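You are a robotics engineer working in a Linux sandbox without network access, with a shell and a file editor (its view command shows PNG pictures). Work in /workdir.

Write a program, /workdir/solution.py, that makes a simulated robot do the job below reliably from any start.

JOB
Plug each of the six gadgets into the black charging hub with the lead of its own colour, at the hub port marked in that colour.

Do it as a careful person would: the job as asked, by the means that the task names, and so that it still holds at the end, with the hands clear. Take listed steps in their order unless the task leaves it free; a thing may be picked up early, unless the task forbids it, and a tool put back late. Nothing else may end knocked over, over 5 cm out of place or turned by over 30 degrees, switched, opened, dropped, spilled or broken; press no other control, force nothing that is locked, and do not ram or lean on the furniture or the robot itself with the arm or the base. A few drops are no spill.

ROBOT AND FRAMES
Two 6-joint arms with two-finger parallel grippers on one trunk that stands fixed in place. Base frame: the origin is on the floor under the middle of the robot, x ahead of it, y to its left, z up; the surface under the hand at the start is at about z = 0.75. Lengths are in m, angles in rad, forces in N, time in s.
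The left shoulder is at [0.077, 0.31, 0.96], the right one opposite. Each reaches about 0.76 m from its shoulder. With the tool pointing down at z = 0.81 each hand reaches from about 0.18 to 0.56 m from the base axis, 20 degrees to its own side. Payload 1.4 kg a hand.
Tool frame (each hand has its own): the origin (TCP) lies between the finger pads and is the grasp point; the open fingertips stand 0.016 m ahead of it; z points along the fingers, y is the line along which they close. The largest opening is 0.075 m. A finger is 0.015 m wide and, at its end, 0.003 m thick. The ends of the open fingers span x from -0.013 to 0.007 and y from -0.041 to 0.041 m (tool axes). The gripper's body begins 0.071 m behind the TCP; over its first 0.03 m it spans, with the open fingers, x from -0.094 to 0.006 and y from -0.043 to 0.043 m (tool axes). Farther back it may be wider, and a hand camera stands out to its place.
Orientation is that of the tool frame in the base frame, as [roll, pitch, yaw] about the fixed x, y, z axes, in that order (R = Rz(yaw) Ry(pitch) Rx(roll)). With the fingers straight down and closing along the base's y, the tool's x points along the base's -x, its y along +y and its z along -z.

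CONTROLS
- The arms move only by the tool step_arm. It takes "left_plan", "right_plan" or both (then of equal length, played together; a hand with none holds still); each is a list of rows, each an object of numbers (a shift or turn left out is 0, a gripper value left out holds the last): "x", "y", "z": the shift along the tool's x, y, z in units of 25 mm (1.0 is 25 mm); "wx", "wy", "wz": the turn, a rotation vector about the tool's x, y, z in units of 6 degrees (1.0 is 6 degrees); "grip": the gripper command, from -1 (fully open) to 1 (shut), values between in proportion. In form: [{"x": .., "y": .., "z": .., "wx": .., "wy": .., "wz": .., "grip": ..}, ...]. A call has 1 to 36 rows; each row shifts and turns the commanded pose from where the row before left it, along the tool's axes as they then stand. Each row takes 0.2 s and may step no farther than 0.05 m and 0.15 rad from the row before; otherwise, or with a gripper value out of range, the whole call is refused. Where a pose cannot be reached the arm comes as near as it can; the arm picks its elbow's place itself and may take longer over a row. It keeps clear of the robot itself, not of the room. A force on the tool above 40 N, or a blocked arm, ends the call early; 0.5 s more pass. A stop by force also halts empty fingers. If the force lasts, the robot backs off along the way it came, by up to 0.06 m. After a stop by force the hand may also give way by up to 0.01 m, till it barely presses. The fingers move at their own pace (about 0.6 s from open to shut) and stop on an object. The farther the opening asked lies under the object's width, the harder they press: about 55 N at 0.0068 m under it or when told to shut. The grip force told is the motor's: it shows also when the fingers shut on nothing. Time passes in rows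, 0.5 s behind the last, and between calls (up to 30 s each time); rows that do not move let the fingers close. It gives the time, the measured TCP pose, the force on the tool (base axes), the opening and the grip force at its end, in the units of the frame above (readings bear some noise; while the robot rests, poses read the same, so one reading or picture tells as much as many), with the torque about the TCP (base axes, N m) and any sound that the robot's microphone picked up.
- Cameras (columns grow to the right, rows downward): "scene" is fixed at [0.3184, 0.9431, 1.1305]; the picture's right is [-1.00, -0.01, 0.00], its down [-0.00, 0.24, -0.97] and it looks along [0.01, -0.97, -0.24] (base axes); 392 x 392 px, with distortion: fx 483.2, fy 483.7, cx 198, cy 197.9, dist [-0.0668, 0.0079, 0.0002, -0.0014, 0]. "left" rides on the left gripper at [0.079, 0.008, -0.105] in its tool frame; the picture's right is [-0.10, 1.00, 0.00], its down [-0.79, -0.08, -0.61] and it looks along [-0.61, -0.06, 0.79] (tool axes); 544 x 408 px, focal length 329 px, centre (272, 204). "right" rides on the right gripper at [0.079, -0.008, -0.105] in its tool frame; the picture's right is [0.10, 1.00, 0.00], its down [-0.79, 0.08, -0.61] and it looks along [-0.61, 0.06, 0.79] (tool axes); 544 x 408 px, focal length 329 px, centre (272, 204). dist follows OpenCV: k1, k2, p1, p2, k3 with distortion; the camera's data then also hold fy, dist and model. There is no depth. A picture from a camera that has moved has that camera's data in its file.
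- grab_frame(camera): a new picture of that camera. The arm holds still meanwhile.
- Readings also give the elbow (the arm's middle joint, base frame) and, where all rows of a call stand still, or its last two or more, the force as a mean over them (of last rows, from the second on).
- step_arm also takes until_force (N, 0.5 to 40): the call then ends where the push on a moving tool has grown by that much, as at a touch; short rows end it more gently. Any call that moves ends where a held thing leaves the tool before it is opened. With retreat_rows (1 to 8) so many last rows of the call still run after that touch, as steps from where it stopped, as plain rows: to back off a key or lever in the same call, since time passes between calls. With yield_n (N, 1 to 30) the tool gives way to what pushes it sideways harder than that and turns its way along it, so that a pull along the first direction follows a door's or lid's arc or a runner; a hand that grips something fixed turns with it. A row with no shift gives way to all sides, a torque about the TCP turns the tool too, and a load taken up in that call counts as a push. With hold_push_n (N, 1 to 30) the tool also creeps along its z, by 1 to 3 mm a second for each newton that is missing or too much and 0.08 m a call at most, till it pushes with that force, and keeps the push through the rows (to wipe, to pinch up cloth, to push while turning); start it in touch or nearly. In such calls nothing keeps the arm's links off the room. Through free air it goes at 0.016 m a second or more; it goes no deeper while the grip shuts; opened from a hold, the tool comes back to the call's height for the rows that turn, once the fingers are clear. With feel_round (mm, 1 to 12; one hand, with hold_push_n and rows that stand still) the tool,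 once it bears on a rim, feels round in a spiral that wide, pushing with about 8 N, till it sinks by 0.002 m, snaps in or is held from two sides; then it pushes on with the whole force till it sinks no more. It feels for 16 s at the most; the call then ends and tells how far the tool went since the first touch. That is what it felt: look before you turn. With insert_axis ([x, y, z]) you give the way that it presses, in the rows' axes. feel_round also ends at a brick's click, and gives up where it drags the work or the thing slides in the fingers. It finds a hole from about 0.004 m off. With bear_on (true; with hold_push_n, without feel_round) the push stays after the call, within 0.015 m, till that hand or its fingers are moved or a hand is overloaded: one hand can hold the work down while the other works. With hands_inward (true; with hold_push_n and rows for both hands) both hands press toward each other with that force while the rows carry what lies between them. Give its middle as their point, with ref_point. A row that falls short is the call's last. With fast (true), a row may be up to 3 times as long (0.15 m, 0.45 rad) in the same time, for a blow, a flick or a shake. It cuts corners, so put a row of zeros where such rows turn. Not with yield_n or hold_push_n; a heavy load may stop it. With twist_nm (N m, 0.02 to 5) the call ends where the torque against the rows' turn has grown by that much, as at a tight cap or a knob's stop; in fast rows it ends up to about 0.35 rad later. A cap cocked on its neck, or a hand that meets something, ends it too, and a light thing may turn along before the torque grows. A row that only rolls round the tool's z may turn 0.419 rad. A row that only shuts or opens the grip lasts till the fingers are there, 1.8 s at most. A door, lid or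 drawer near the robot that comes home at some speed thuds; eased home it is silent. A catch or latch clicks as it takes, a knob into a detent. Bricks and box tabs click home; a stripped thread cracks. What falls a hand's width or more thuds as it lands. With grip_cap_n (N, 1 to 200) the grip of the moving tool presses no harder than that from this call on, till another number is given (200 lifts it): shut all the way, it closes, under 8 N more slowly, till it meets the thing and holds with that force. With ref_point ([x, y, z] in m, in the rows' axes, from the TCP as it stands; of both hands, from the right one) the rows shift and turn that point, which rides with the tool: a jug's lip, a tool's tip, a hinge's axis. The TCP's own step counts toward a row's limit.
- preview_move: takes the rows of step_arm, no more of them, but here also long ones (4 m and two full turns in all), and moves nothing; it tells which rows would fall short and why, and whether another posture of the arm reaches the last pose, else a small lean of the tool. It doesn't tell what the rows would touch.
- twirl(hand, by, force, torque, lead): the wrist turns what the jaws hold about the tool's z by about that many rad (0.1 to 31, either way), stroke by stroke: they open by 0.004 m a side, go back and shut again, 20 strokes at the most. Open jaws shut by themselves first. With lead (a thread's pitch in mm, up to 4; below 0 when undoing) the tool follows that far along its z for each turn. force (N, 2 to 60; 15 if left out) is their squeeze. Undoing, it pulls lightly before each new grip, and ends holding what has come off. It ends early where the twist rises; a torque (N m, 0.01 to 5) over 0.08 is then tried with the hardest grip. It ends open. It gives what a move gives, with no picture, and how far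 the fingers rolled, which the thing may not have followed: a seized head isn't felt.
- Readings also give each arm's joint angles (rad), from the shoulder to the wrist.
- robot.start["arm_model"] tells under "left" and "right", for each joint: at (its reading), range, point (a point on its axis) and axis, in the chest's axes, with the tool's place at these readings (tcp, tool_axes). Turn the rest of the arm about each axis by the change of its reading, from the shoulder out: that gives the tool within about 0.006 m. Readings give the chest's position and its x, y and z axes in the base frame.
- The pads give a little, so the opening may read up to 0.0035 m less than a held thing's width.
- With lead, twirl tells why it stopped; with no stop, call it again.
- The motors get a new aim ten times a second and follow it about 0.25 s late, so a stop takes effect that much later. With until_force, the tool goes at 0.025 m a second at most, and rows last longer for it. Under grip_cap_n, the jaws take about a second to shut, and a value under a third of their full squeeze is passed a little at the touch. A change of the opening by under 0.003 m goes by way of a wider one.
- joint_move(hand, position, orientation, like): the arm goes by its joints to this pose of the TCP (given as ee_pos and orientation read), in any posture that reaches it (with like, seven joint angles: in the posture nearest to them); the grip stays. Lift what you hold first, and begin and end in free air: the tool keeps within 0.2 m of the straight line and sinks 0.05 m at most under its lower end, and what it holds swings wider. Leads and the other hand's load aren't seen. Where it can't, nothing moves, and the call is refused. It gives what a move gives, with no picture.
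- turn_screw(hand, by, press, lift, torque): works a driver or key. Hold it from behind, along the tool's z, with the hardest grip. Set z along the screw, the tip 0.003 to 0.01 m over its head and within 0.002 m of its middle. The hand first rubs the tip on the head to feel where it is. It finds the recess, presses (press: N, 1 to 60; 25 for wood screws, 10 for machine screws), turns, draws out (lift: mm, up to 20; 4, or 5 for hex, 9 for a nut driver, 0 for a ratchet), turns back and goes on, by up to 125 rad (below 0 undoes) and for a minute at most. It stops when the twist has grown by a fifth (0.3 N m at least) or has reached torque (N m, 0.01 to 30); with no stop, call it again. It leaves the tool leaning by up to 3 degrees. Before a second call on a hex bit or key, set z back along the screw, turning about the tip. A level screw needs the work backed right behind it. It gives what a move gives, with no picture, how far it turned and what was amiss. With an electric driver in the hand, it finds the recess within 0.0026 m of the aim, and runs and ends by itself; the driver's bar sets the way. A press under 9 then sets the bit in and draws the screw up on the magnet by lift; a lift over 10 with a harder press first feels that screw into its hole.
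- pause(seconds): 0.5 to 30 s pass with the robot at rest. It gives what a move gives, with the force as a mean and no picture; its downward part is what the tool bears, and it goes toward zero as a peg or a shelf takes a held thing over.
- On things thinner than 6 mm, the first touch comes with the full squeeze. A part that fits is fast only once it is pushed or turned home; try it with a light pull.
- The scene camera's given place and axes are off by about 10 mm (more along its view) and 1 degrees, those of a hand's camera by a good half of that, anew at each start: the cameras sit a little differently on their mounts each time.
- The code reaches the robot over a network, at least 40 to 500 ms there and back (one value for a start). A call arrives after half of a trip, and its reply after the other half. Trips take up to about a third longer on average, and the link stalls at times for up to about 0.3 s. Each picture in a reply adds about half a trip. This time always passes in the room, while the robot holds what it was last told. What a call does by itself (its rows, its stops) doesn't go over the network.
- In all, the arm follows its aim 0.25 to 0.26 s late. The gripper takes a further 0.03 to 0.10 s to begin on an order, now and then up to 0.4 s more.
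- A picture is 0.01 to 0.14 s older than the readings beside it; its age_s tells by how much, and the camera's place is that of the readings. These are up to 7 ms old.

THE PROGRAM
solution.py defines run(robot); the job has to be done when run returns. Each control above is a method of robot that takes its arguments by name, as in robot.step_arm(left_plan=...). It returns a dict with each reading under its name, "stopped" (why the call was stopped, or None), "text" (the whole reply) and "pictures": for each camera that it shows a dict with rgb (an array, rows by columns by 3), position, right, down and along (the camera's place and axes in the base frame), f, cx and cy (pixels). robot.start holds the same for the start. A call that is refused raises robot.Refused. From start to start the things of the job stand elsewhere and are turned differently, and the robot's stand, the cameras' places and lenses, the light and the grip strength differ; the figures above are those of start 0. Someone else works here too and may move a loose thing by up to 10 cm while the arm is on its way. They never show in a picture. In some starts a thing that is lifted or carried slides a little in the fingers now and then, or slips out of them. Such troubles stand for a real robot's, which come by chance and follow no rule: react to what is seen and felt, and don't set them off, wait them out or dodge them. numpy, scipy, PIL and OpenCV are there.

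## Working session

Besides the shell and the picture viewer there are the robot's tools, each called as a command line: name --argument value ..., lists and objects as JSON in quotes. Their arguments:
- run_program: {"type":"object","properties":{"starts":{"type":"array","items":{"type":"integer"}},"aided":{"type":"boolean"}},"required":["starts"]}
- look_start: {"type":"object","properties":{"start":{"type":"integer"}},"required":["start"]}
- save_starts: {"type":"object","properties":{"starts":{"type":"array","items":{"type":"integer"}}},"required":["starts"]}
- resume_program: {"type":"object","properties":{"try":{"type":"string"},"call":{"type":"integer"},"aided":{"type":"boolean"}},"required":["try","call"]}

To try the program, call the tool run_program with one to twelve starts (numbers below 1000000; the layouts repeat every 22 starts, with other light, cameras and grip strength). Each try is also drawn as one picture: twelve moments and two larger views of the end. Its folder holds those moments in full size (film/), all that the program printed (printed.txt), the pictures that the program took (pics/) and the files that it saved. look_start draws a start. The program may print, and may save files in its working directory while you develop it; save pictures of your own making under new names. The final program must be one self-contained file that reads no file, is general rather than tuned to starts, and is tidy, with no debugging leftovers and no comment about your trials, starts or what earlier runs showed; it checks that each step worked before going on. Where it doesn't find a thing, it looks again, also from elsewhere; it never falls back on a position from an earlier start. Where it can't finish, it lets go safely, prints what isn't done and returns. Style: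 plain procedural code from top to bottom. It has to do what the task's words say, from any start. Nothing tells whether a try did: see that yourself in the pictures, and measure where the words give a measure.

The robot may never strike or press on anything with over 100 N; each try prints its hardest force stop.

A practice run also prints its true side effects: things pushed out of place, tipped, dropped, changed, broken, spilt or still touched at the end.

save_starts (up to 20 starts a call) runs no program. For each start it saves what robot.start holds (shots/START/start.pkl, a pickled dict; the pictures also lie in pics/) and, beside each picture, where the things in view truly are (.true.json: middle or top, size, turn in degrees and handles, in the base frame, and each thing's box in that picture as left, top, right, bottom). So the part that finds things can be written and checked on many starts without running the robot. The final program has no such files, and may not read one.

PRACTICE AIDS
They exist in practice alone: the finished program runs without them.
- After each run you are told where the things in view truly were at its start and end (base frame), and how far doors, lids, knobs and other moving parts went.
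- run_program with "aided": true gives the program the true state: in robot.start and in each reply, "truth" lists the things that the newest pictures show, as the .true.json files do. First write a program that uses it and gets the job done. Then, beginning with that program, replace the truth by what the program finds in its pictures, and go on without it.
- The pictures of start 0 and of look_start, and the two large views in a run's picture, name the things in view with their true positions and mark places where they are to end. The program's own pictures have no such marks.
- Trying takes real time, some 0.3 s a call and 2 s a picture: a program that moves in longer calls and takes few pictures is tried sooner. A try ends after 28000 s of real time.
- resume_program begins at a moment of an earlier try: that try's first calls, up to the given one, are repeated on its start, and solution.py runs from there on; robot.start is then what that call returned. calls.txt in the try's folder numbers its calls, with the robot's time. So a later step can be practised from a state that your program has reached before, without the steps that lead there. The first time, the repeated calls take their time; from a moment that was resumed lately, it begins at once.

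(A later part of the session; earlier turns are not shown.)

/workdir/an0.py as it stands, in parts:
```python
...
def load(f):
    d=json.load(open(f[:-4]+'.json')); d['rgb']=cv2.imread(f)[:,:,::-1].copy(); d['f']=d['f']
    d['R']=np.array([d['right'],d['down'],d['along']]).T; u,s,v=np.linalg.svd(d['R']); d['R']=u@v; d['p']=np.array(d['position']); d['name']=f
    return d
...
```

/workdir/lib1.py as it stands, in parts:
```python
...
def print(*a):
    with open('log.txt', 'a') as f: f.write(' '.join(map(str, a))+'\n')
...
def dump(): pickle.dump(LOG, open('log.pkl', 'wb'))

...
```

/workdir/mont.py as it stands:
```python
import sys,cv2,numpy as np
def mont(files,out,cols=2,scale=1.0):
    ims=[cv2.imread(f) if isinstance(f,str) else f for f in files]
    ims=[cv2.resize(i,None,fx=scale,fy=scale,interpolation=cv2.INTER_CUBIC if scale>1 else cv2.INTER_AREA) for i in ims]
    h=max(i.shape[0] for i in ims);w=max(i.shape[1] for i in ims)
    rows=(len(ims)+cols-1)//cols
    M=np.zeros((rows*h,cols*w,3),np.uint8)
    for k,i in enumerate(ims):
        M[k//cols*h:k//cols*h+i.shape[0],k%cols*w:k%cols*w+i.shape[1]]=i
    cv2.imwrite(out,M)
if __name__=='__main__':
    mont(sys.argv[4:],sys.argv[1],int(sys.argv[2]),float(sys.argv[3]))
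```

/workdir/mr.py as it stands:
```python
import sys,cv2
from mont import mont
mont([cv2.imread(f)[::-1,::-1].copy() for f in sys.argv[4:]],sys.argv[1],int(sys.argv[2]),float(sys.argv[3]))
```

run_program --starts '[1,2,3,4,5,6,7,8]' --aided true

```text
start 1: the program ran to its end; ended at 52 s after 59 calls; force stops 0; side effects: none; picture: runs/012_start1/film.png
truly, at the start (base frame, m): blue lead middle [0.306, -0.114, 0.766]; blue usb plug middle [0.421, -0.136, 0.768], turned -89.0 degrees; blue small plug middle [0.42, -0.086, 0.768], turned -89.0 degrees; red lead middle [0.312, -0.334, 0.766]; red usb plug middle [0.427, -0.356, 0.768], turned -89.0 degrees; red small plug middle [0.424, -0.306, 0.768], turned -89.0 degrees; green lead middle [0.298, 0.216, 0.766]; green usb plug middle [0.413, 0.194, 0.768], turned -89.0 degrees; green small plug middle [0.412, 0.244, 0.768], turned -89.0 degrees; yellow lead middle [0.304, -0.004, 0.766]; yellow usb plug middle [0.417, 0.024, 0.768], turned -89.0 degrees; yellow small plug middle [0.417, -0.026, 0.768], turned -89.0 degrees; purple lead middle [0.301, 0.106, 0.766]; purple usb plug middle [0.415, 0.134, 0.768], turned -89.0 degrees; purple small plug middle [0.416, 0.084, 0.768], turned -89.0 degrees; white lead middle [0.309, -0.224, 0.766]
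truly, at the end (base frame, m): blue lead middle [0.306, -0.114, 0.766]; blue usb plug middle [0.421, -0.136, 0.768], turned -89.0 degrees; blue small plug middle [0.42, -0.086, 0.768], turned -89.0 degrees; red lead middle [0.312, -0.334, 0.766]; red usb plug middle [0.427, -0.356, 0.768], turned -89.0 degrees; red small plug middle [0.424, -0.306, 0.768], turned -89.0 degrees; green lead middle [0.298, 0.216, 0.766]; green usb plug middle [0.413, 0.194, 0.768], turned -89.0 degrees; green small plug middle [0.412, 0.244, 0.768], turned -89.0 degrees; yellow lead middle [0.304, -0.004, 0.766]; yellow usb plug middle [0.417, 0.024, 0.768], turned -89.0 degrees; yellow small plug middle [0.417, -0.026, 0.768], turned -89.0 degrees; purple lead middle [0.301, 0.106, 0.766]; purple usb plug middle [0.415, 0.134, 0.768], turned -89.0 degrees; purple small plug middle [0.416, 0.084, 0.768], turned -89.0 degrees; white lead middle [0.309, -0.224, 0.766]

start 2: the program ran to its end; ended at 55 s after 59 calls; force stops 0; side effects: none; picture: runs/012_start2/film.png
truly, at the start (base frame, m): blue lead middle [0.303, -0.125, 0.766]; blue usb plug middle [0.418, -0.146, 0.768], turned -88.0 degrees; blue small plug middle [0.417, -0.096, 0.768], turned -88.0 degrees; red lead middle [0.311, -0.345, 0.766]; red usb plug middle [0.426, -0.366, 0.768], turned -88.0 degrees; red small plug middle [0.423, -0.316, 0.768], turned -88.0 degrees; green lead middle [0.292, 0.205, 0.766]; green usb plug middle [0.407, 0.184, 0.768], turned -88.0 degrees; green small plug middle [0.406, 0.233, 0.768], turned -88.0 degrees; yellow lead middle [0.299, -0.015, 0.766]; yellow usb plug middle [0.413, 0.014, 0.768], turned -88.0 degrees; yellow small plug middle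 [0.413, -0.036, 0.768], turned -88.0 degrees; purple lead middle [0.296, 0.095, 0.766]; purple usb plug middle [0.409, 0.124, 0.768], turned -88.0 degrees; purple small plug middle [0.411, 0.074, 0.768], turned -88.0 degrees; white lead middle [0.307, -0.235, 0.766]
truly, at the end (base frame, m): blue lead middle [0.303, -0.125, 0.766]; blue usb plug middle [0.418, -0.146, 0.768], turned -88.0 degrees; blue small plug middle [0.417, -0.096, 0.768], turned -88.0 degrees; red lead middle [0.311, -0.345, 0.766]; red usb plug middle [0.426, -0.366, 0.768], turned -88.0 degrees; red small plug middle [0.423, -0.316, 0.768], turned -88.0 degrees; green lead middle [0.292, 0.205, 0.766]; green usb plug middle [0.407, 0.184, 0.768], turned -88.0 degrees; green small plug middle [0.406, 0.233, 0.768], turned -88.0 degrees; yellow lead middle [0.299, -0.015, 0.766]; yellow usb plug middle [0.413, 0.014, 0.768], turned -88.0 degrees; yellow small plug middle [0.413, -0.036, 0.768], turned -88.0 degrees; purple lead middle [0.296, 0.095, 0.766]; purple usb plug middle [0.409, 0.124, 0.768], turned -88.0 degrees; purple small plug middle [0.411, 0.074, 0.768], turned -88.0 degrees; white lead middle [0.307, -0.235, 0.766]

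start 3: the program ran to its end; ended at 61 s after 59 calls; force stops 0; side effects: none; picture: runs/012_start3/film.png
truly, at the start (base frame, m): blue lead middle [0.363, 0.041, 0.766]; blue usb plug middle [0.477, 0.016, 0.768], turned -90.0 degrees; blue small plug middle [0.477, 0.066, 0.768], turned -90.0 degrees; red lead middle [0.364, -0.179, 0.766]; red usb plug middle [0.479, -0.204, 0.768], turned -90.0 degrees; red small plug middle [0.477, -0.154, 0.768], turned -90.0 degrees; green lead middle [0.361, 0.371, 0.766]; green usb plug middle [0.475, 0.346, 0.768], turned -90.0 degrees; green small plug middle [0.475, 0.396, 0.768], turned -90.0 degrees; yellow lead middle [0.362, 0.151, 0.766]; yellow usb plug middle [0.476, 0.176, 0.768], turned -90.0 degrees; yellow small plug middle [0.476, 0.126, 0.768], turned -90.0 degrees; purple lead middle [0.362, 0.261, 0.766]; purple usb plug middle [0.476, 0.286, 0.768], turned -90.0 degrees; purple small plug middle [0.476, 0.236, 0.768], turned -90.0 degrees; white lead middle [0.364, -0.069, 0.766]
truly, at the end (base frame, m): blue lead middle [0.363, 0.041, 0.766]; blue usb plug middle [0.477, 0.016, 0.768], turned -90.0 degrees; blue small plug middle [0.477, 0.066, 0.768], turned -90.0 degrees; red lead middle [0.364, -0.179, 0.766]; red usb plug middle [0.479, -0.204, 0.768], turned -90.0 degrees; red small plug middle [0.477, -0.154, 0.768], turned -90.0 degrees; green lead middle [0.361, 0.371, 0.766]; green usb plug middle [0.475, 0.346, 0.768], turned -90.0 degrees; green small plug middle [0.475, 0.396, 0.768], turned -90.0 degrees; yellow lead middle [0.362, 0.151, 0.766]; yellow usb plug middle [0.476, 0.176, 0.768], turned -90.0 degrees; yellow small plug middle [0.476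, 0.126, 0.768], turned -90.0 degrees; purple lead middle [0.362, 0.261, 0.766]; purple usb plug middle [0.476, 0.286, 0.768], turned -90.0 degrees; purple small plug middle [0.476, 0.236, 0.768], turned -90.0 degrees; white lead middle [0.364, -0.069, 0.766]

start 4: the program ran to its end; ended at 54 s after 59 calls; force stops 0; side effects: none; picture: runs/012_start4/film.png
truly, at the start (base frame, m): blue lead middle [0.339, -0.019, 0.766]; blue usb plug middle [0.453, -0.041, 0.768], turned -89.0 degrees; blue small plug middle [0.453, 0.009, 0.768], turned -89.0 degrees; red lead middle [0.344, -0.239, 0.766]; red usb plug middle [0.459, -0.261, 0.768], turned -89.0 degrees; red small plug middle [0.456, -0.211, 0.768], turned -89.0 degrees; green lead middle [0.331, 0.311, 0.766]; green usb plug middle [0.446, 0.289, 0.768], turned -89.0 degrees; green small plug middle [0.445, 0.339, 0.768], turned -89.0 degrees; yellow lead middle [0.336, 0.091, 0.766]; yellow usb plug middle [0.45, 0.119, 0.768], turned -89.0 degrees; yellow small plug middle [0.45, 0.069, 0.768], turned -89.0 degrees; purple lead middle [0.333, 0.201, 0.766]; purple usb plug middle [0.447, 0.229, 0.768], turned -89.0 degrees; purple small plug middle [0.449, 0.179, 0.768], turned -89.0 degrees; white lead middle [0.341, -0.129, 0.766]
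truly, at the end (base frame, m): blue lead middle [0.339, -0.019, 0.766]; blue usb plug middle [0.453, -0.041, 0.768], turned -89.0 degrees; blue small plug middle [0.453, 0.009, 0.768], turned -89.0 degrees; red lead middle [0.344, -0.239, 0.766]; red usb plug middle [0.459, -0.261, 0.768], turned -89.0 degrees; red small plug middle [0.456, -0.211, 0.768], turned -89.0 degrees; green lead middle [0.331, 0.311, 0.766]; green usb plug middle [0.446, 0.289, 0.768], turned -89.0 degrees; green small plug middle [0.445, 0.339, 0.768], turned -89.0 degrees; yellow lead middle [0.336, 0.091, 0.766]; yellow usb plug middle [0.45, 0.119, 0.768], turned -89.0 degrees; yellow small plug middle [0.45, 0.069, 0.768], turned -89.0 degrees; purple lead middle [0.333, 0.201, 0.766]; purple usb plug middle [0.447, 0.229, 0.768], turned -89.0 degrees; purple small plug middle [0.449, 0.179, 0.768], turned -89.0 degrees; white lead middle [0.341, -0.129, 0.766]

start 5: the program ran to its end; ended at 53 s after 59 calls; force stops 0; side effects: none; picture: runs/012_start5/film.png
truly, at the start (base frame, m): blue lead middle [0.293, -0.071, 0.766]; blue usb plug middle [0.407, -0.096, 0.768], turned -90.0 degrees; blue small plug middle [0.408, -0.046, 0.768], turned -90.0 degrees; red lead middle [0.293, -0.291, 0.766]; red usb plug middle [0.408, -0.315, 0.768], turned -90.0 degrees; red small plug middle [0.407, -0.266, 0.768], turned -90.0 degrees; green lead middle [0.293, 0.259, 0.766]; green usb plug middle [0.407, 0.234, 0.768], turned -90.0 degrees; green small plug middle [0.407, 0.284, 0.768], turned -90.0 degrees; yellow lead middle [0.293, 0.039, 0.766]; yellow usb plug middle [0.407, 0.064, 0.768], turned -90.0 degrees; yellow small plug middle [0.406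, 0.014, 0.768], turned -90.0 degrees; purple lead middle [0.293, 0.149, 0.766]; purple usb plug middle [0.407, 0.174, 0.768], turned -90.0 degrees; purple small plug middle [0.407, 0.124, 0.768], turned -90.0 degrees; white lead middle [0.293, -0.181, 0.766]
truly, at the end (base frame, m): blue lead middle [0.293, -0.071, 0.766]; blue usb plug middle [0.407, -0.096, 0.768], turned -90.0 degrees; blue small plug middle [0.408, -0.046, 0.768], turned -90.0 degrees; red lead middle [0.293, -0.291, 0.766]; red usb plug middle [0.408, -0.315, 0.768], turned -90.0 degrees; red small plug middle [0.407, -0.266, 0.768], turned -90.0 degrees; green lead middle [0.293, 0.259, 0.766]; green usb plug middle [0.407, 0.234, 0.768], turned -90.0 degrees; green small plug middle [0.407, 0.284, 0.768], turned -90.0 degrees; yellow lead middle [0.293, 0.039, 0.766]; yellow usb plug middle [0.407, 0.064, 0.768], turned -90.0 degrees; yellow small plug middle [0.406, 0.014, 0.768], turned -90.0 degrees; purple lead middle [0.293, 0.149, 0.766]; purple usb plug middle [0.407, 0.174, 0.768], turned -90.0 degrees; purple small plug middle [0.407, 0.124, 0.768], turned -90.0 degrees; white lead middle [0.293, -0.181, 0.766]

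start 6: the program ran to its end; ended at 62 s after 59 calls; force stops 0; side effects: none; picture: runs/012_start6/film.png
truly, at the start (base frame, m): blue lead middle [0.31, 0.026, 0.766]; blue usb plug middle [0.424, 0.002, 0.768], turned -90.0 degrees; blue small plug middle [0.424, 0.052, 0.768], turned -90.0 degrees; red lead middle [0.311, -0.194, 0.766]; red usb plug middle [0.426, -0.218, 0.768], turned -90.0 degrees; red small plug middle [0.424, -0.168, 0.768], turned -90.0 degrees; green lead middle [0.307, 0.356, 0.766]; green usb plug middle [0.422, 0.332, 0.768], turned -90.0 degrees; green small plug middle [0.422, 0.382, 0.768], turned -90.0 degrees; yellow lead middle [0.309, 0.136, 0.766]; yellow usb plug middle [0.423, 0.162, 0.768], turned -90.0 degrees; yellow small plug middle [0.422, 0.112, 0.768], turned -90.0 degrees; purple lead middle [0.308, 0.246, 0.766]; purple usb plug middle [0.422, 0.272, 0.768], turned -90.0 degrees; purple small plug middle [0.423, 0.222, 0.768], turned -90.0 degrees; white lead middle [0.31, -0.084, 0.766]
truly, at the end (base frame, m): blue lead middle [0.31, 0.026, 0.766]; blue usb plug middle [0.424, 0.002, 0.768], turned -90.0 degrees; blue small plug middle [0.424, 0.052, 0.768], turned -90.0 degrees; red lead middle [0.311, -0.194, 0.766]; red usb plug middle [0.426, -0.218, 0.768], turned -90.0 degrees; red small plug middle [0.424, -0.168, 0.768], turned -90.0 degrees; green lead middle [0.307, 0.356, 0.766]; green usb plug middle [0.422, 0.332, 0.768], turned -90.0 degrees; green small plug middle [0.422, 0.382, 0.768], turned -90.0 degrees; yellow lead middle [0.309, 0.136, 0.766]; yellow usb plug middle [0.423, 0.162, 0.768], turned -90.0 degrees; yellow small plug middle [0.422, 0.112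, 0.768], turned -90.0 degrees; purple lead middle [0.308, 0.246, 0.766]; purple usb plug middle [0.422, 0.272, 0.768], turned -90.0 degrees; purple small plug middle [0.423, 0.222, 0.768], turned -90.0 degrees; white lead middle [0.31, -0.084, 0.766]

start 7: the program ran to its end; ended at 64 s after 59 calls; force stops 0; side effects: none; picture: runs/012_start7/film.png
truly, at the start (base frame, m): blue lead middle [0.293, -0.116, 0.766]; blue usb plug middle [0.407, -0.141, 0.768], turned -90.0 degrees; blue small plug middle [0.407, -0.091, 0.768], turned -90.0 degrees; red lead middle [0.294, -0.337, 0.766]; red usb plug middle [0.408, -0.361, 0.768], turned -90.0 degrees; red small plug middle [0.407, -0.311, 0.768], turned -90.0 degrees; green lead middle [0.292, 0.214, 0.766]; green usb plug middle [0.406, 0.189, 0.768], turned -90.0 degrees; green small plug middle [0.406, 0.239, 0.768], turned -90.0 degrees; yellow lead middle [0.292, -0.006, 0.766]; yellow usb plug middle [0.407, 0.019, 0.768], turned -90.0 degrees; yellow small plug middle [0.406, -0.031, 0.768], turned -90.0 degrees; purple lead middle [0.292, 0.104, 0.766]; purple usb plug middle [0.406, 0.129, 0.768], turned -90.0 degrees; purple small plug middle [0.407, 0.079, 0.768], turned -90.0 degrees; white lead middle [0.293, -0.226, 0.766]
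truly, at the end (base frame, m): blue lead middle [0.293, -0.116, 0.766]; blue usb plug middle [0.407, -0.141, 0.768], turned -90.0 degrees; blue small plug middle [0.407, -0.091, 0.768], turned -90.0 degrees; red lead middle [0.294, -0.337, 0.766]; red usb plug middle [0.408, -0.361, 0.768], turned -90.0 degrees; red small plug middle [0.407, -0.311, 0.768], turned -90.0 degrees; green lead middle [0.292, 0.214, 0.766]; green usb plug middle [0.406, 0.189, 0.768], turned -90.0 degrees; green small plug middle [0.406, 0.239, 0.768], turned -90.0 degrees; yellow lead middle [0.292, -0.006, 0.766]; yellow usb plug middle [0.407, 0.019, 0.768], turned -90.0 degrees; yellow small plug middle [0.406, -0.031, 0.768], turned -90.0 degrees; purple lead middle [0.292, 0.104, 0.766]; purple usb plug middle [0.406, 0.129, 0.768], turned -90.0 degrees; purple small plug middle [0.407, 0.079, 0.768], turned -90.0 degrees; white lead middle [0.293, -0.226, 0.766]

start 8: the program ran to its end; ended at 69 s after 59 calls; force stops 0; side effects: none; picture: runs/012_start8/film.png
truly, at the start (base frame, m): blue lead middle [0.307, 0.04, 0.766]; blue usb plug middle [0.419, 0.007, 0.768], turned -94.0 degrees; blue small plug middle [0.423, 0.056, 0.768], turned -94.0 degrees; red lead middle [0.291, -0.18, 0.766]; red usb plug middle [0.404, -0.213, 0.768], turned -94.0 degrees; red small plug middle [0.406, -0.163, 0.768], turned -94.0 degrees; green lead middle [0.329, 0.369, 0.766]; green usb plug middle [0.442, 0.336, 0.768], turned -94.0 degrees; green small plug middle [0.445, 0.386, 0.768], turned -94.0 degrees; yellow lead middle [0.314, 0.149, 0.766]; yellow usb plug middle [0.43, 0.166, 0.768], turned -94.0 degrees; yellow small plug middle [0.425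, 0.116, 0.768], turned -94.0 degrees; purple lead middle [0.322, 0.259, 0.766]; purple usb plug middle [0.438, 0.276, 0.768], turned -94.0 degrees; purple small plug middle [0.434, 0.226, 0.768], turned -94.0 degrees; white lead middle [0.299, -0.07, 0.766]
truly, at the end (base frame, m): blue lead middle [0.307, 0.04, 0.766]; blue usb plug middle [0.419, 0.007, 0.768], turned -94.0 degrees; blue small plug middle [0.423, 0.056, 0.768], turned -94.0 degrees; red lead middle [0.291, -0.18, 0.766]; red usb plug middle [0.404, -0.213, 0.768], turned -94.0 degrees; red small plug middle [0.406, -0.163, 0.768], turned -94.0 degrees; green lead middle [0.329, 0.369, 0.766]; green usb plug middle [0.442, 0.336, 0.768], turned -94.0 degrees; green small plug middle [0.445, 0.386, 0.768], turned -94.0 degrees; yellow lead middle [0.314, 0.149, 0.766]; yellow usb plug middle [0.43, 0.166, 0.768], turned -94.0 degrees; yellow small plug middle [0.425, 0.116, 0.768], turned -94.0 degrees; purple lead middle [0.322, 0.259, 0.766]; purple usb plug middle [0.438, 0.276, 0.768], turned -94.0 degrees; purple small plug middle [0.434, 0.226, 0.768], turned -94.0 degrees; white lead middle [0.299, -0.07, 0.766]
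```

```bash
cd /workdir; ls -la --time-style=full-iso runs/012*/log.pkl; cat runs/012*/log.txt
```

```text
-rw-r--r-- 1 agent agent 20585552 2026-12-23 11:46:42.989650064 +0000 runs/012_start1/log.pkl
-rw-r--r-- 1 agent agent 20585635 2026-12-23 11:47:06.677650930 +0000 runs/012_start2/log.pkl
-rw-r--r-- 1 agent agent 20585910 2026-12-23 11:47:12.641651148 +0000 runs/012_start3/log.pkl
-rw-r--r-- 1 agent agent 20585471 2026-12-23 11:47:06.337650917 +0000 runs/012_start4/log.pkl
-rw-r--r-- 1 agent agent 20585544 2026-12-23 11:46:45.041650139 +0000 runs/012_start5/log.pkl
-rw-r--r-- 1 agent agent 20585433 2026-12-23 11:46:51.897650390 +0000 runs/012_start6/log.pkl
-rw-r--r-- 1 agent agent 20585436 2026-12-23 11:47:09.469651032 +0000 runs/012_start7/log.pkl
-rw-r--r-- 1 agent agent 20585558 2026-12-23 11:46:53.529650449 +0000 runs/012_start8/log.pkl
     ['right hand out of reach, approached as far as the arm can: row 5 (row 5: joint 4 at its end (1 is at the shoulder); short by 0.003 m and 0.035 rad)']
```

```bash
cd /workdir && ls runs/012_start1/pics | grep png | tr '\n' ' '; python3 mr.py v/a.png 4 0.75 $(for s in 1 2 3 4 5 6 7 8; do ls runs/012_start$s/pics/*right.png | sed -n '2p;7p'; done)
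```

```text
000_left.png 000_right.png 000_scene.png 003_right.png 005_right.png 007_right.png 010_right.png 012_right.png 014_right.png 016_right.png 019_right.png 021_right.png 023_right.png 025_right.png 028_right.png 030_right.png 032_right.png 036_left.png 038_left.png 041_left.png 043_left.png 045_left.png 047_left.png 050_left.png 052_left.png 054_left.png 056_left.png 058_left.png 061_left.png 063_left.png 065_left.png 
```

View /workdir/v/a.png

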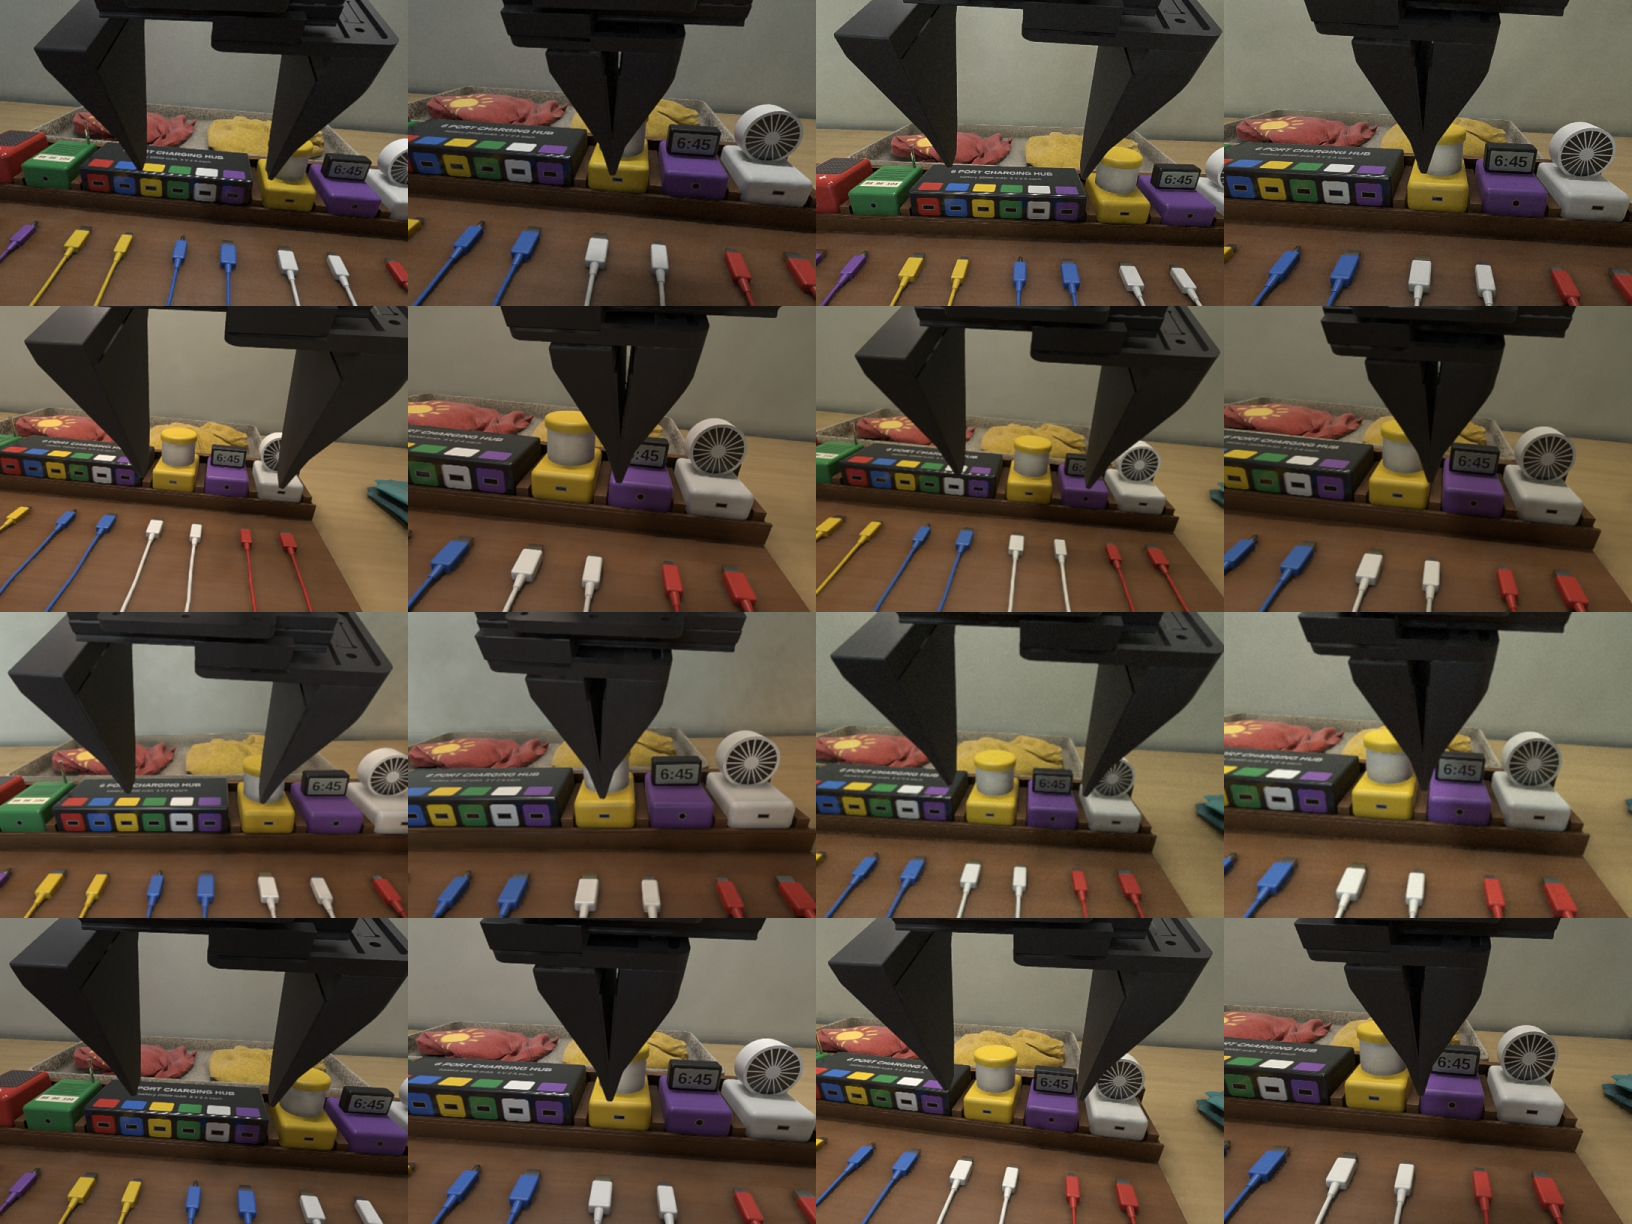

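```bash
cd /workdir && cat > d0.py <<'EOF'
import pickle, numpy as np, cv2, glob
from mont import mont
def loadlog(run):
    L=pickle.load(open(f'runs/{run}/log.pkl','rb')); return L[0],L[1:]
if __name__=='__main__':
    ims=[]
    for s in range(1,9):
        H,L=loadlog(f'012_start{s}')
        near=[l for l in L if l[0]=='near']
        for l in (near[1],near[5]):
            im=l[2]['pictures'][l[1]]['rgb'][::-1,::-1,::-1]
            ims.append(cv2.resize(im[170:290],None,fx=1.5,fy=1.5,interpolation=cv2.INTER_CUBIC))
    mont(ims,'v/a.png',2,1.0)
EOF
python3 d0.py
```

```text
(no output)
```

View /workdir/v/a.png

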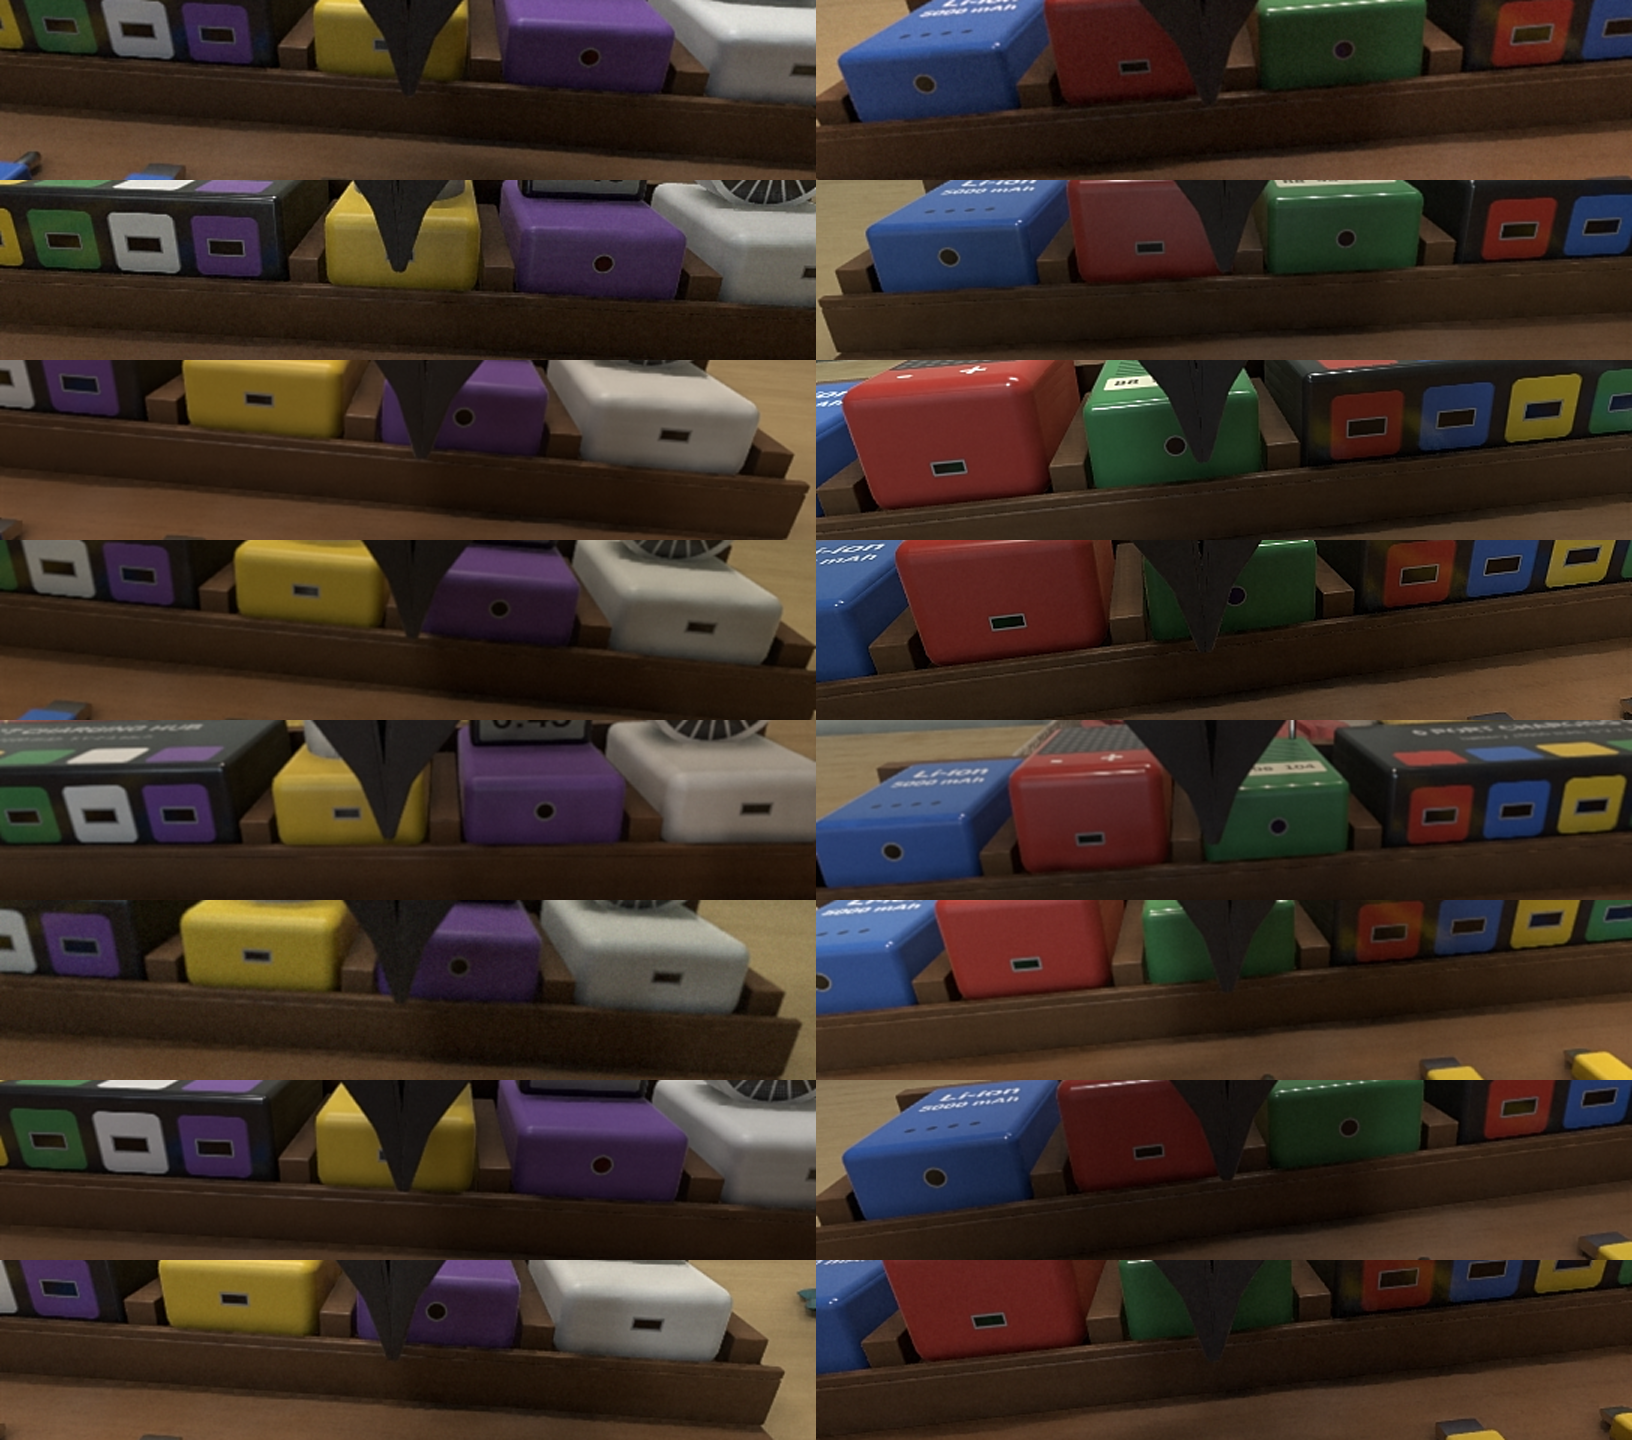

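```bash
cd /workdir && cat > vis.py <<'EOF'
import numpy as np, cv2
from scipy import ndimage
HUES={'red':(-20,13,.45),'yellow':(37,70,.5),'green':(85,175,.25),'blue':(195,240,.35),'purple':(250,310,.28)}
def disk(n): return cv2.getStructuringElement(cv2.MORPH_ELLIPSE,(n,n))
def masks(rgb):
    h,s,v=cv2.split(cv2.cvtColor(cv2.GaussianBlur(rgb,(0,0),0.7),cv2.COLOR_RGB2HSV))
    h=(h+30)%360-30
    M={c:(h>a)&(h<b)&(s>m)&(v>0.10) for c,(a,b,m) in HUES.items()}
    M['white']=(s<0.22)&(v>0.30)
    return M
def sockets(rgb):
    out=[]
    sm=cv2.GaussianBlur(rgb,(0,0),0.7)
    v=sm.max(2); ch=v-sm.min(2)
    for c,m in masks(rgb).items():
        s=(sm.min(2) if c=='white' else ch)*m
        bg=cv2.morphologyEx(s,cv2.MORPH_CLOSE,disk(25))
        lab,n=ndimage.label(s<0.62*bg+1e-6)
        for k,sl in enumerate(ndimage.find_objects(lab)):
            hh,ww=sl[0].stop-sl[0].start,sl[1].stop-sl[1].start
            if not(3<=hh<=30 and 5<=ww<=55) or min(sl[0].start,sl[1].start)<4 or sl[0].stop>404 or sl[1].stop>540: continue
            sl=tuple(slice(a.start-4,a.stop+4) for a in sl)
            hole=(lab[sl]==k+1).astype(np.uint8)
            hull=cv2.fillConvexPoly(hole*0,cv2.convexHull(cv2.findNonZero(hole)),1)
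            if hole.sum()<0.8*hull.sum() or hole.sum()<15: continue
            inner=cv2.dilate(hull,disk(3))>0; ring=(cv2.dilate(hull,disk(7))>0)&~inner
            if m[sl][ring].mean()<0.93: continue
            w=np.clip((0.85-s[sl]/np.median(s[sl][ring]))/0.45,0,1)*inner
            w[cv2.erode(hull,disk(3))>0]=1
            if w.sum()<12: continue
            y,x=ndimage.center_of_mass(w)
            out.append((c,np.array([x+sl[1].start,y+sl[0].start]),w.sum(),ww,hh))
    return out
EOF
cat > d1.py <<'EOF'
from d0 import *; from vis import *
ims=[]
for s in range(1,9):
    H,L=loadlog(f'012_start{s}')
    for h in ('right','left'):
        ls=[l for l in L if l[1]==h]
        c=np.array([np.median(l[2]['pictures'][h]['rgb'][385:,230:310].reshape(-1,3),0) for l in ls])
        c=np.array([l[2]['pictures'][h]['rgb'][395:,230:310].reshape(-1,3).mean(0) for l in ls])
        # white
        W=[]
        for l in ls:
            im=l[2]['pictures'][h]['rgb'][:250].reshape(-1,3).astype(float); o=np.argsort(-im.min(1))[300:1200]; W.append(im[o].mean(0))
        W=np.array(W)
        print(s,h,'finger',c.mean(0).round(1),(c/c[:,1:2]).mean(0).round(3),(c/c[:,1:2]).std(0).round(3),'white',W.mean(0).round(0),W[:,1].std().round(0),(W/W[:,1:2]).mean(0).round(3),(W/W[:,1:2]).std(0).round(3))
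EOF
python3 d1.py
```

```text
1 right finger [22.8 21.  20.2] [1.099 1.    0.957] [0.056 0.    0.045] white [197. 197. 192.] 22.0 [1.001 1.    0.976] [0.004 0.    0.015]
1 left finger [17.2 14.  12.4] [1.246 1.    0.871] [0.08  0.    0.065] white [209. 199. 182.] 32.0 [1.057 1.    0.908] [0.05  0.    0.065]
2 right finger [17.1 16.8 15.7] [1.033 1.    0.912] [0.056 0.    0.072] white [199. 197. 188.] 13.0 [1.008 1.    0.953] [0.009 0.    0.022]
2 left finger [13.2 12.2 10.7] [1.117 1.    0.864] [0.091 0.    0.066] white [182. 181. 170.] 21.0 [1.006 1.    0.934] [0.02  0.    0.032]
3 right finger [21.7 19.4 16.9] [1.138 1.    0.864] [0.045 0.    0.034] white [215. 203. 187.] 15.0 [1.059 1.    0.922] [0.001 0.    0.002]
3 left finger [30.3 29.5 26.5] [1.051 1.    0.893] [0.047 0.    0.034] white [192. 194. 180.] 29.0 [0.992 1.    0.925] [0.03  0.    0.049]
4 right finger [32.6 29.5 25.3] [1.107 1.    0.856] [0.033 0.    0.024] white [211. 202. 181.] 19.0 [1.045 1.    0.898] [0.003 0.    0.011]
4 left finger [24.3 23.4 20.4] [1.064 1.    0.869] [0.036 0.    0.022] white [207. 203. 184.] 35.0 [1.023 1.    0.901] [0.039 0.    0.051]
5 right finger [42.8 40.8 38.8] [1.05 1.   0.95] [0.018 0.    0.018] white [187. 177. 161.] 14.0 [1.055 1.    0.91 ] [0.019 0.    0.018]
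5 left finger [22.4 23.3 24.5] [0.963 1.    1.052] [0.017 0.    0.012] white [162. 157. 145.] 10.0 [1.033 1.    0.922] [0.028 0.    0.021]
6 right finger [15.1 13.2 11.1] [1.151 1.    0.829] [0.103 0.    0.074] white [218. 217. 201.] 13.0 [1.007 1.    0.928] [0.002 0.    0.007]
6 left finger [32.2 29.9 26.4] [1.078 1.    0.878] [0.02  0.    0.028] white [210. 203. 184.] 35.0 [1.032 1.    0.904] [0.048 0.    0.076]
7 right finger [13.1 10.9  9.6] [1.229 1.    0.868] [0.107 0.    0.074] white [199. 196. 188.] 20.0 [1.015 1.    0.959] [0.006 0.    0.018]
7 left finger [12.1 10.9 10.4] [1.127 1.    0.937] [0.076 0.    0.062] white [172. 167. 156.] 23.0 [1.033 1.    0.931] [0.036 0.    0.059]
8 right finger [16.2 13.8 12.1] [1.18 1.   0.87] [0.101 0.    0.074] white [220. 215. 202.] 15.0 [1.024 1.    0.942] [0.001 0.    0.003]
8 left finger [28.7 26.7 24.5] [1.085 1.    0.941] [0.018 0.    0.025] white [200. 193. 179.] 39.0 [1.035 1.    0.932] [0.068 0.    0.113]
```

```bash
cd /workdir && cat > d2.py <<'EOF'
from d0 import *; from vis import *; import time,sys
D={}; ims=[]
for s in range(1,9):
    H,L=loadlog(f'012_start{s}')
    t=time.time()
    D[s]=[sockets(l[2]['pictures'][l[1]]['rgb'].astype(np.float32)/255) for l in L]
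    print(s,[len(d) for d in D[s]],(time.time()-t)/len(L))
    for k in (2,18):
        l=L[k]; im=l[2]['pictures'][l[1]]['rgb'][:,:,::-1].copy()
        for c,p,*_ in D[s][k]: cv2.circle(im,tuple(int(a) for a in p),9,(255,255,0),1)
        ims.append(im[::-1,::-1][120:330].copy())
mont(ims,'v/a.png',3,1.0); pickle.dump(D,open('det.pkl','wb'))
EOF
python3 d2.py
```

```text
1 [10, 10, 10, 13, 8, 8, 4, 2, 4, 6, 6, 7, 6, 11, 8, 9, 9, 6, 10, 14, 9, 4, 10, 6, 6, 6, 17, 18] 0.12204802887780326
2 [10, 9, 9, 10, 8, 9, 3, 4, 5, 6, 8, 8, 6, 10, 15, 13, 15, 8, 12, 15, 9, 5, 9, 7, 6, 6, 13, 17] 0.12469578640801567
3 [9, 8, 8, 12, 8, 7, 3, 3, 5, 5, 5, 11, 7, 9, 11, 12, 11, 7, 7, 12, 7, 4, 2, 4, 7, 9, 11, 15] 0.11673694849014282
4 [8, 9, 9, 7, 10, 9, 6, 4, 3, 6, 4, 8, 6, 9, 9, 10, 9, 11, 7, 11, 4, 5, 4, 5, 5, 5, 10, 12] 0.11801148312432426
5 [9, 9, 9, 10, 8, 7, 5, 3, 6, 7, 6, 8, 8, 11, 13, 12, 12, 8, 10, 11, 10, 10, 8, 7, 6, 8, 11, 16] 0.11687884160450526
6 [9, 8, 11, 8, 8, 7, 4, 2, 5, 6, 6, 8, 6, 10, 14, 12, 12, 7, 9, 11, 10, 4, 7, 6, 8, 7, 9, 15] 0.11820292472839355
7 [9, 9, 9, 8, 8, 11, 3, 5, 5, 5, 6, 9, 7, 10, 14, 11, 11, 9, 9, 11, 4, 3, 7, 5, 6, 6, 11, 15] 0.11839147124971662
8 [9, 9, 10, 8, 9, 7, 4, 3, 5, 5, 5, 10, 6, 9, 10, 12, 11, 8, 10, 10, 11, 3, 4, 5, 7, 5, 8, 18] 0.12395822150366646
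```

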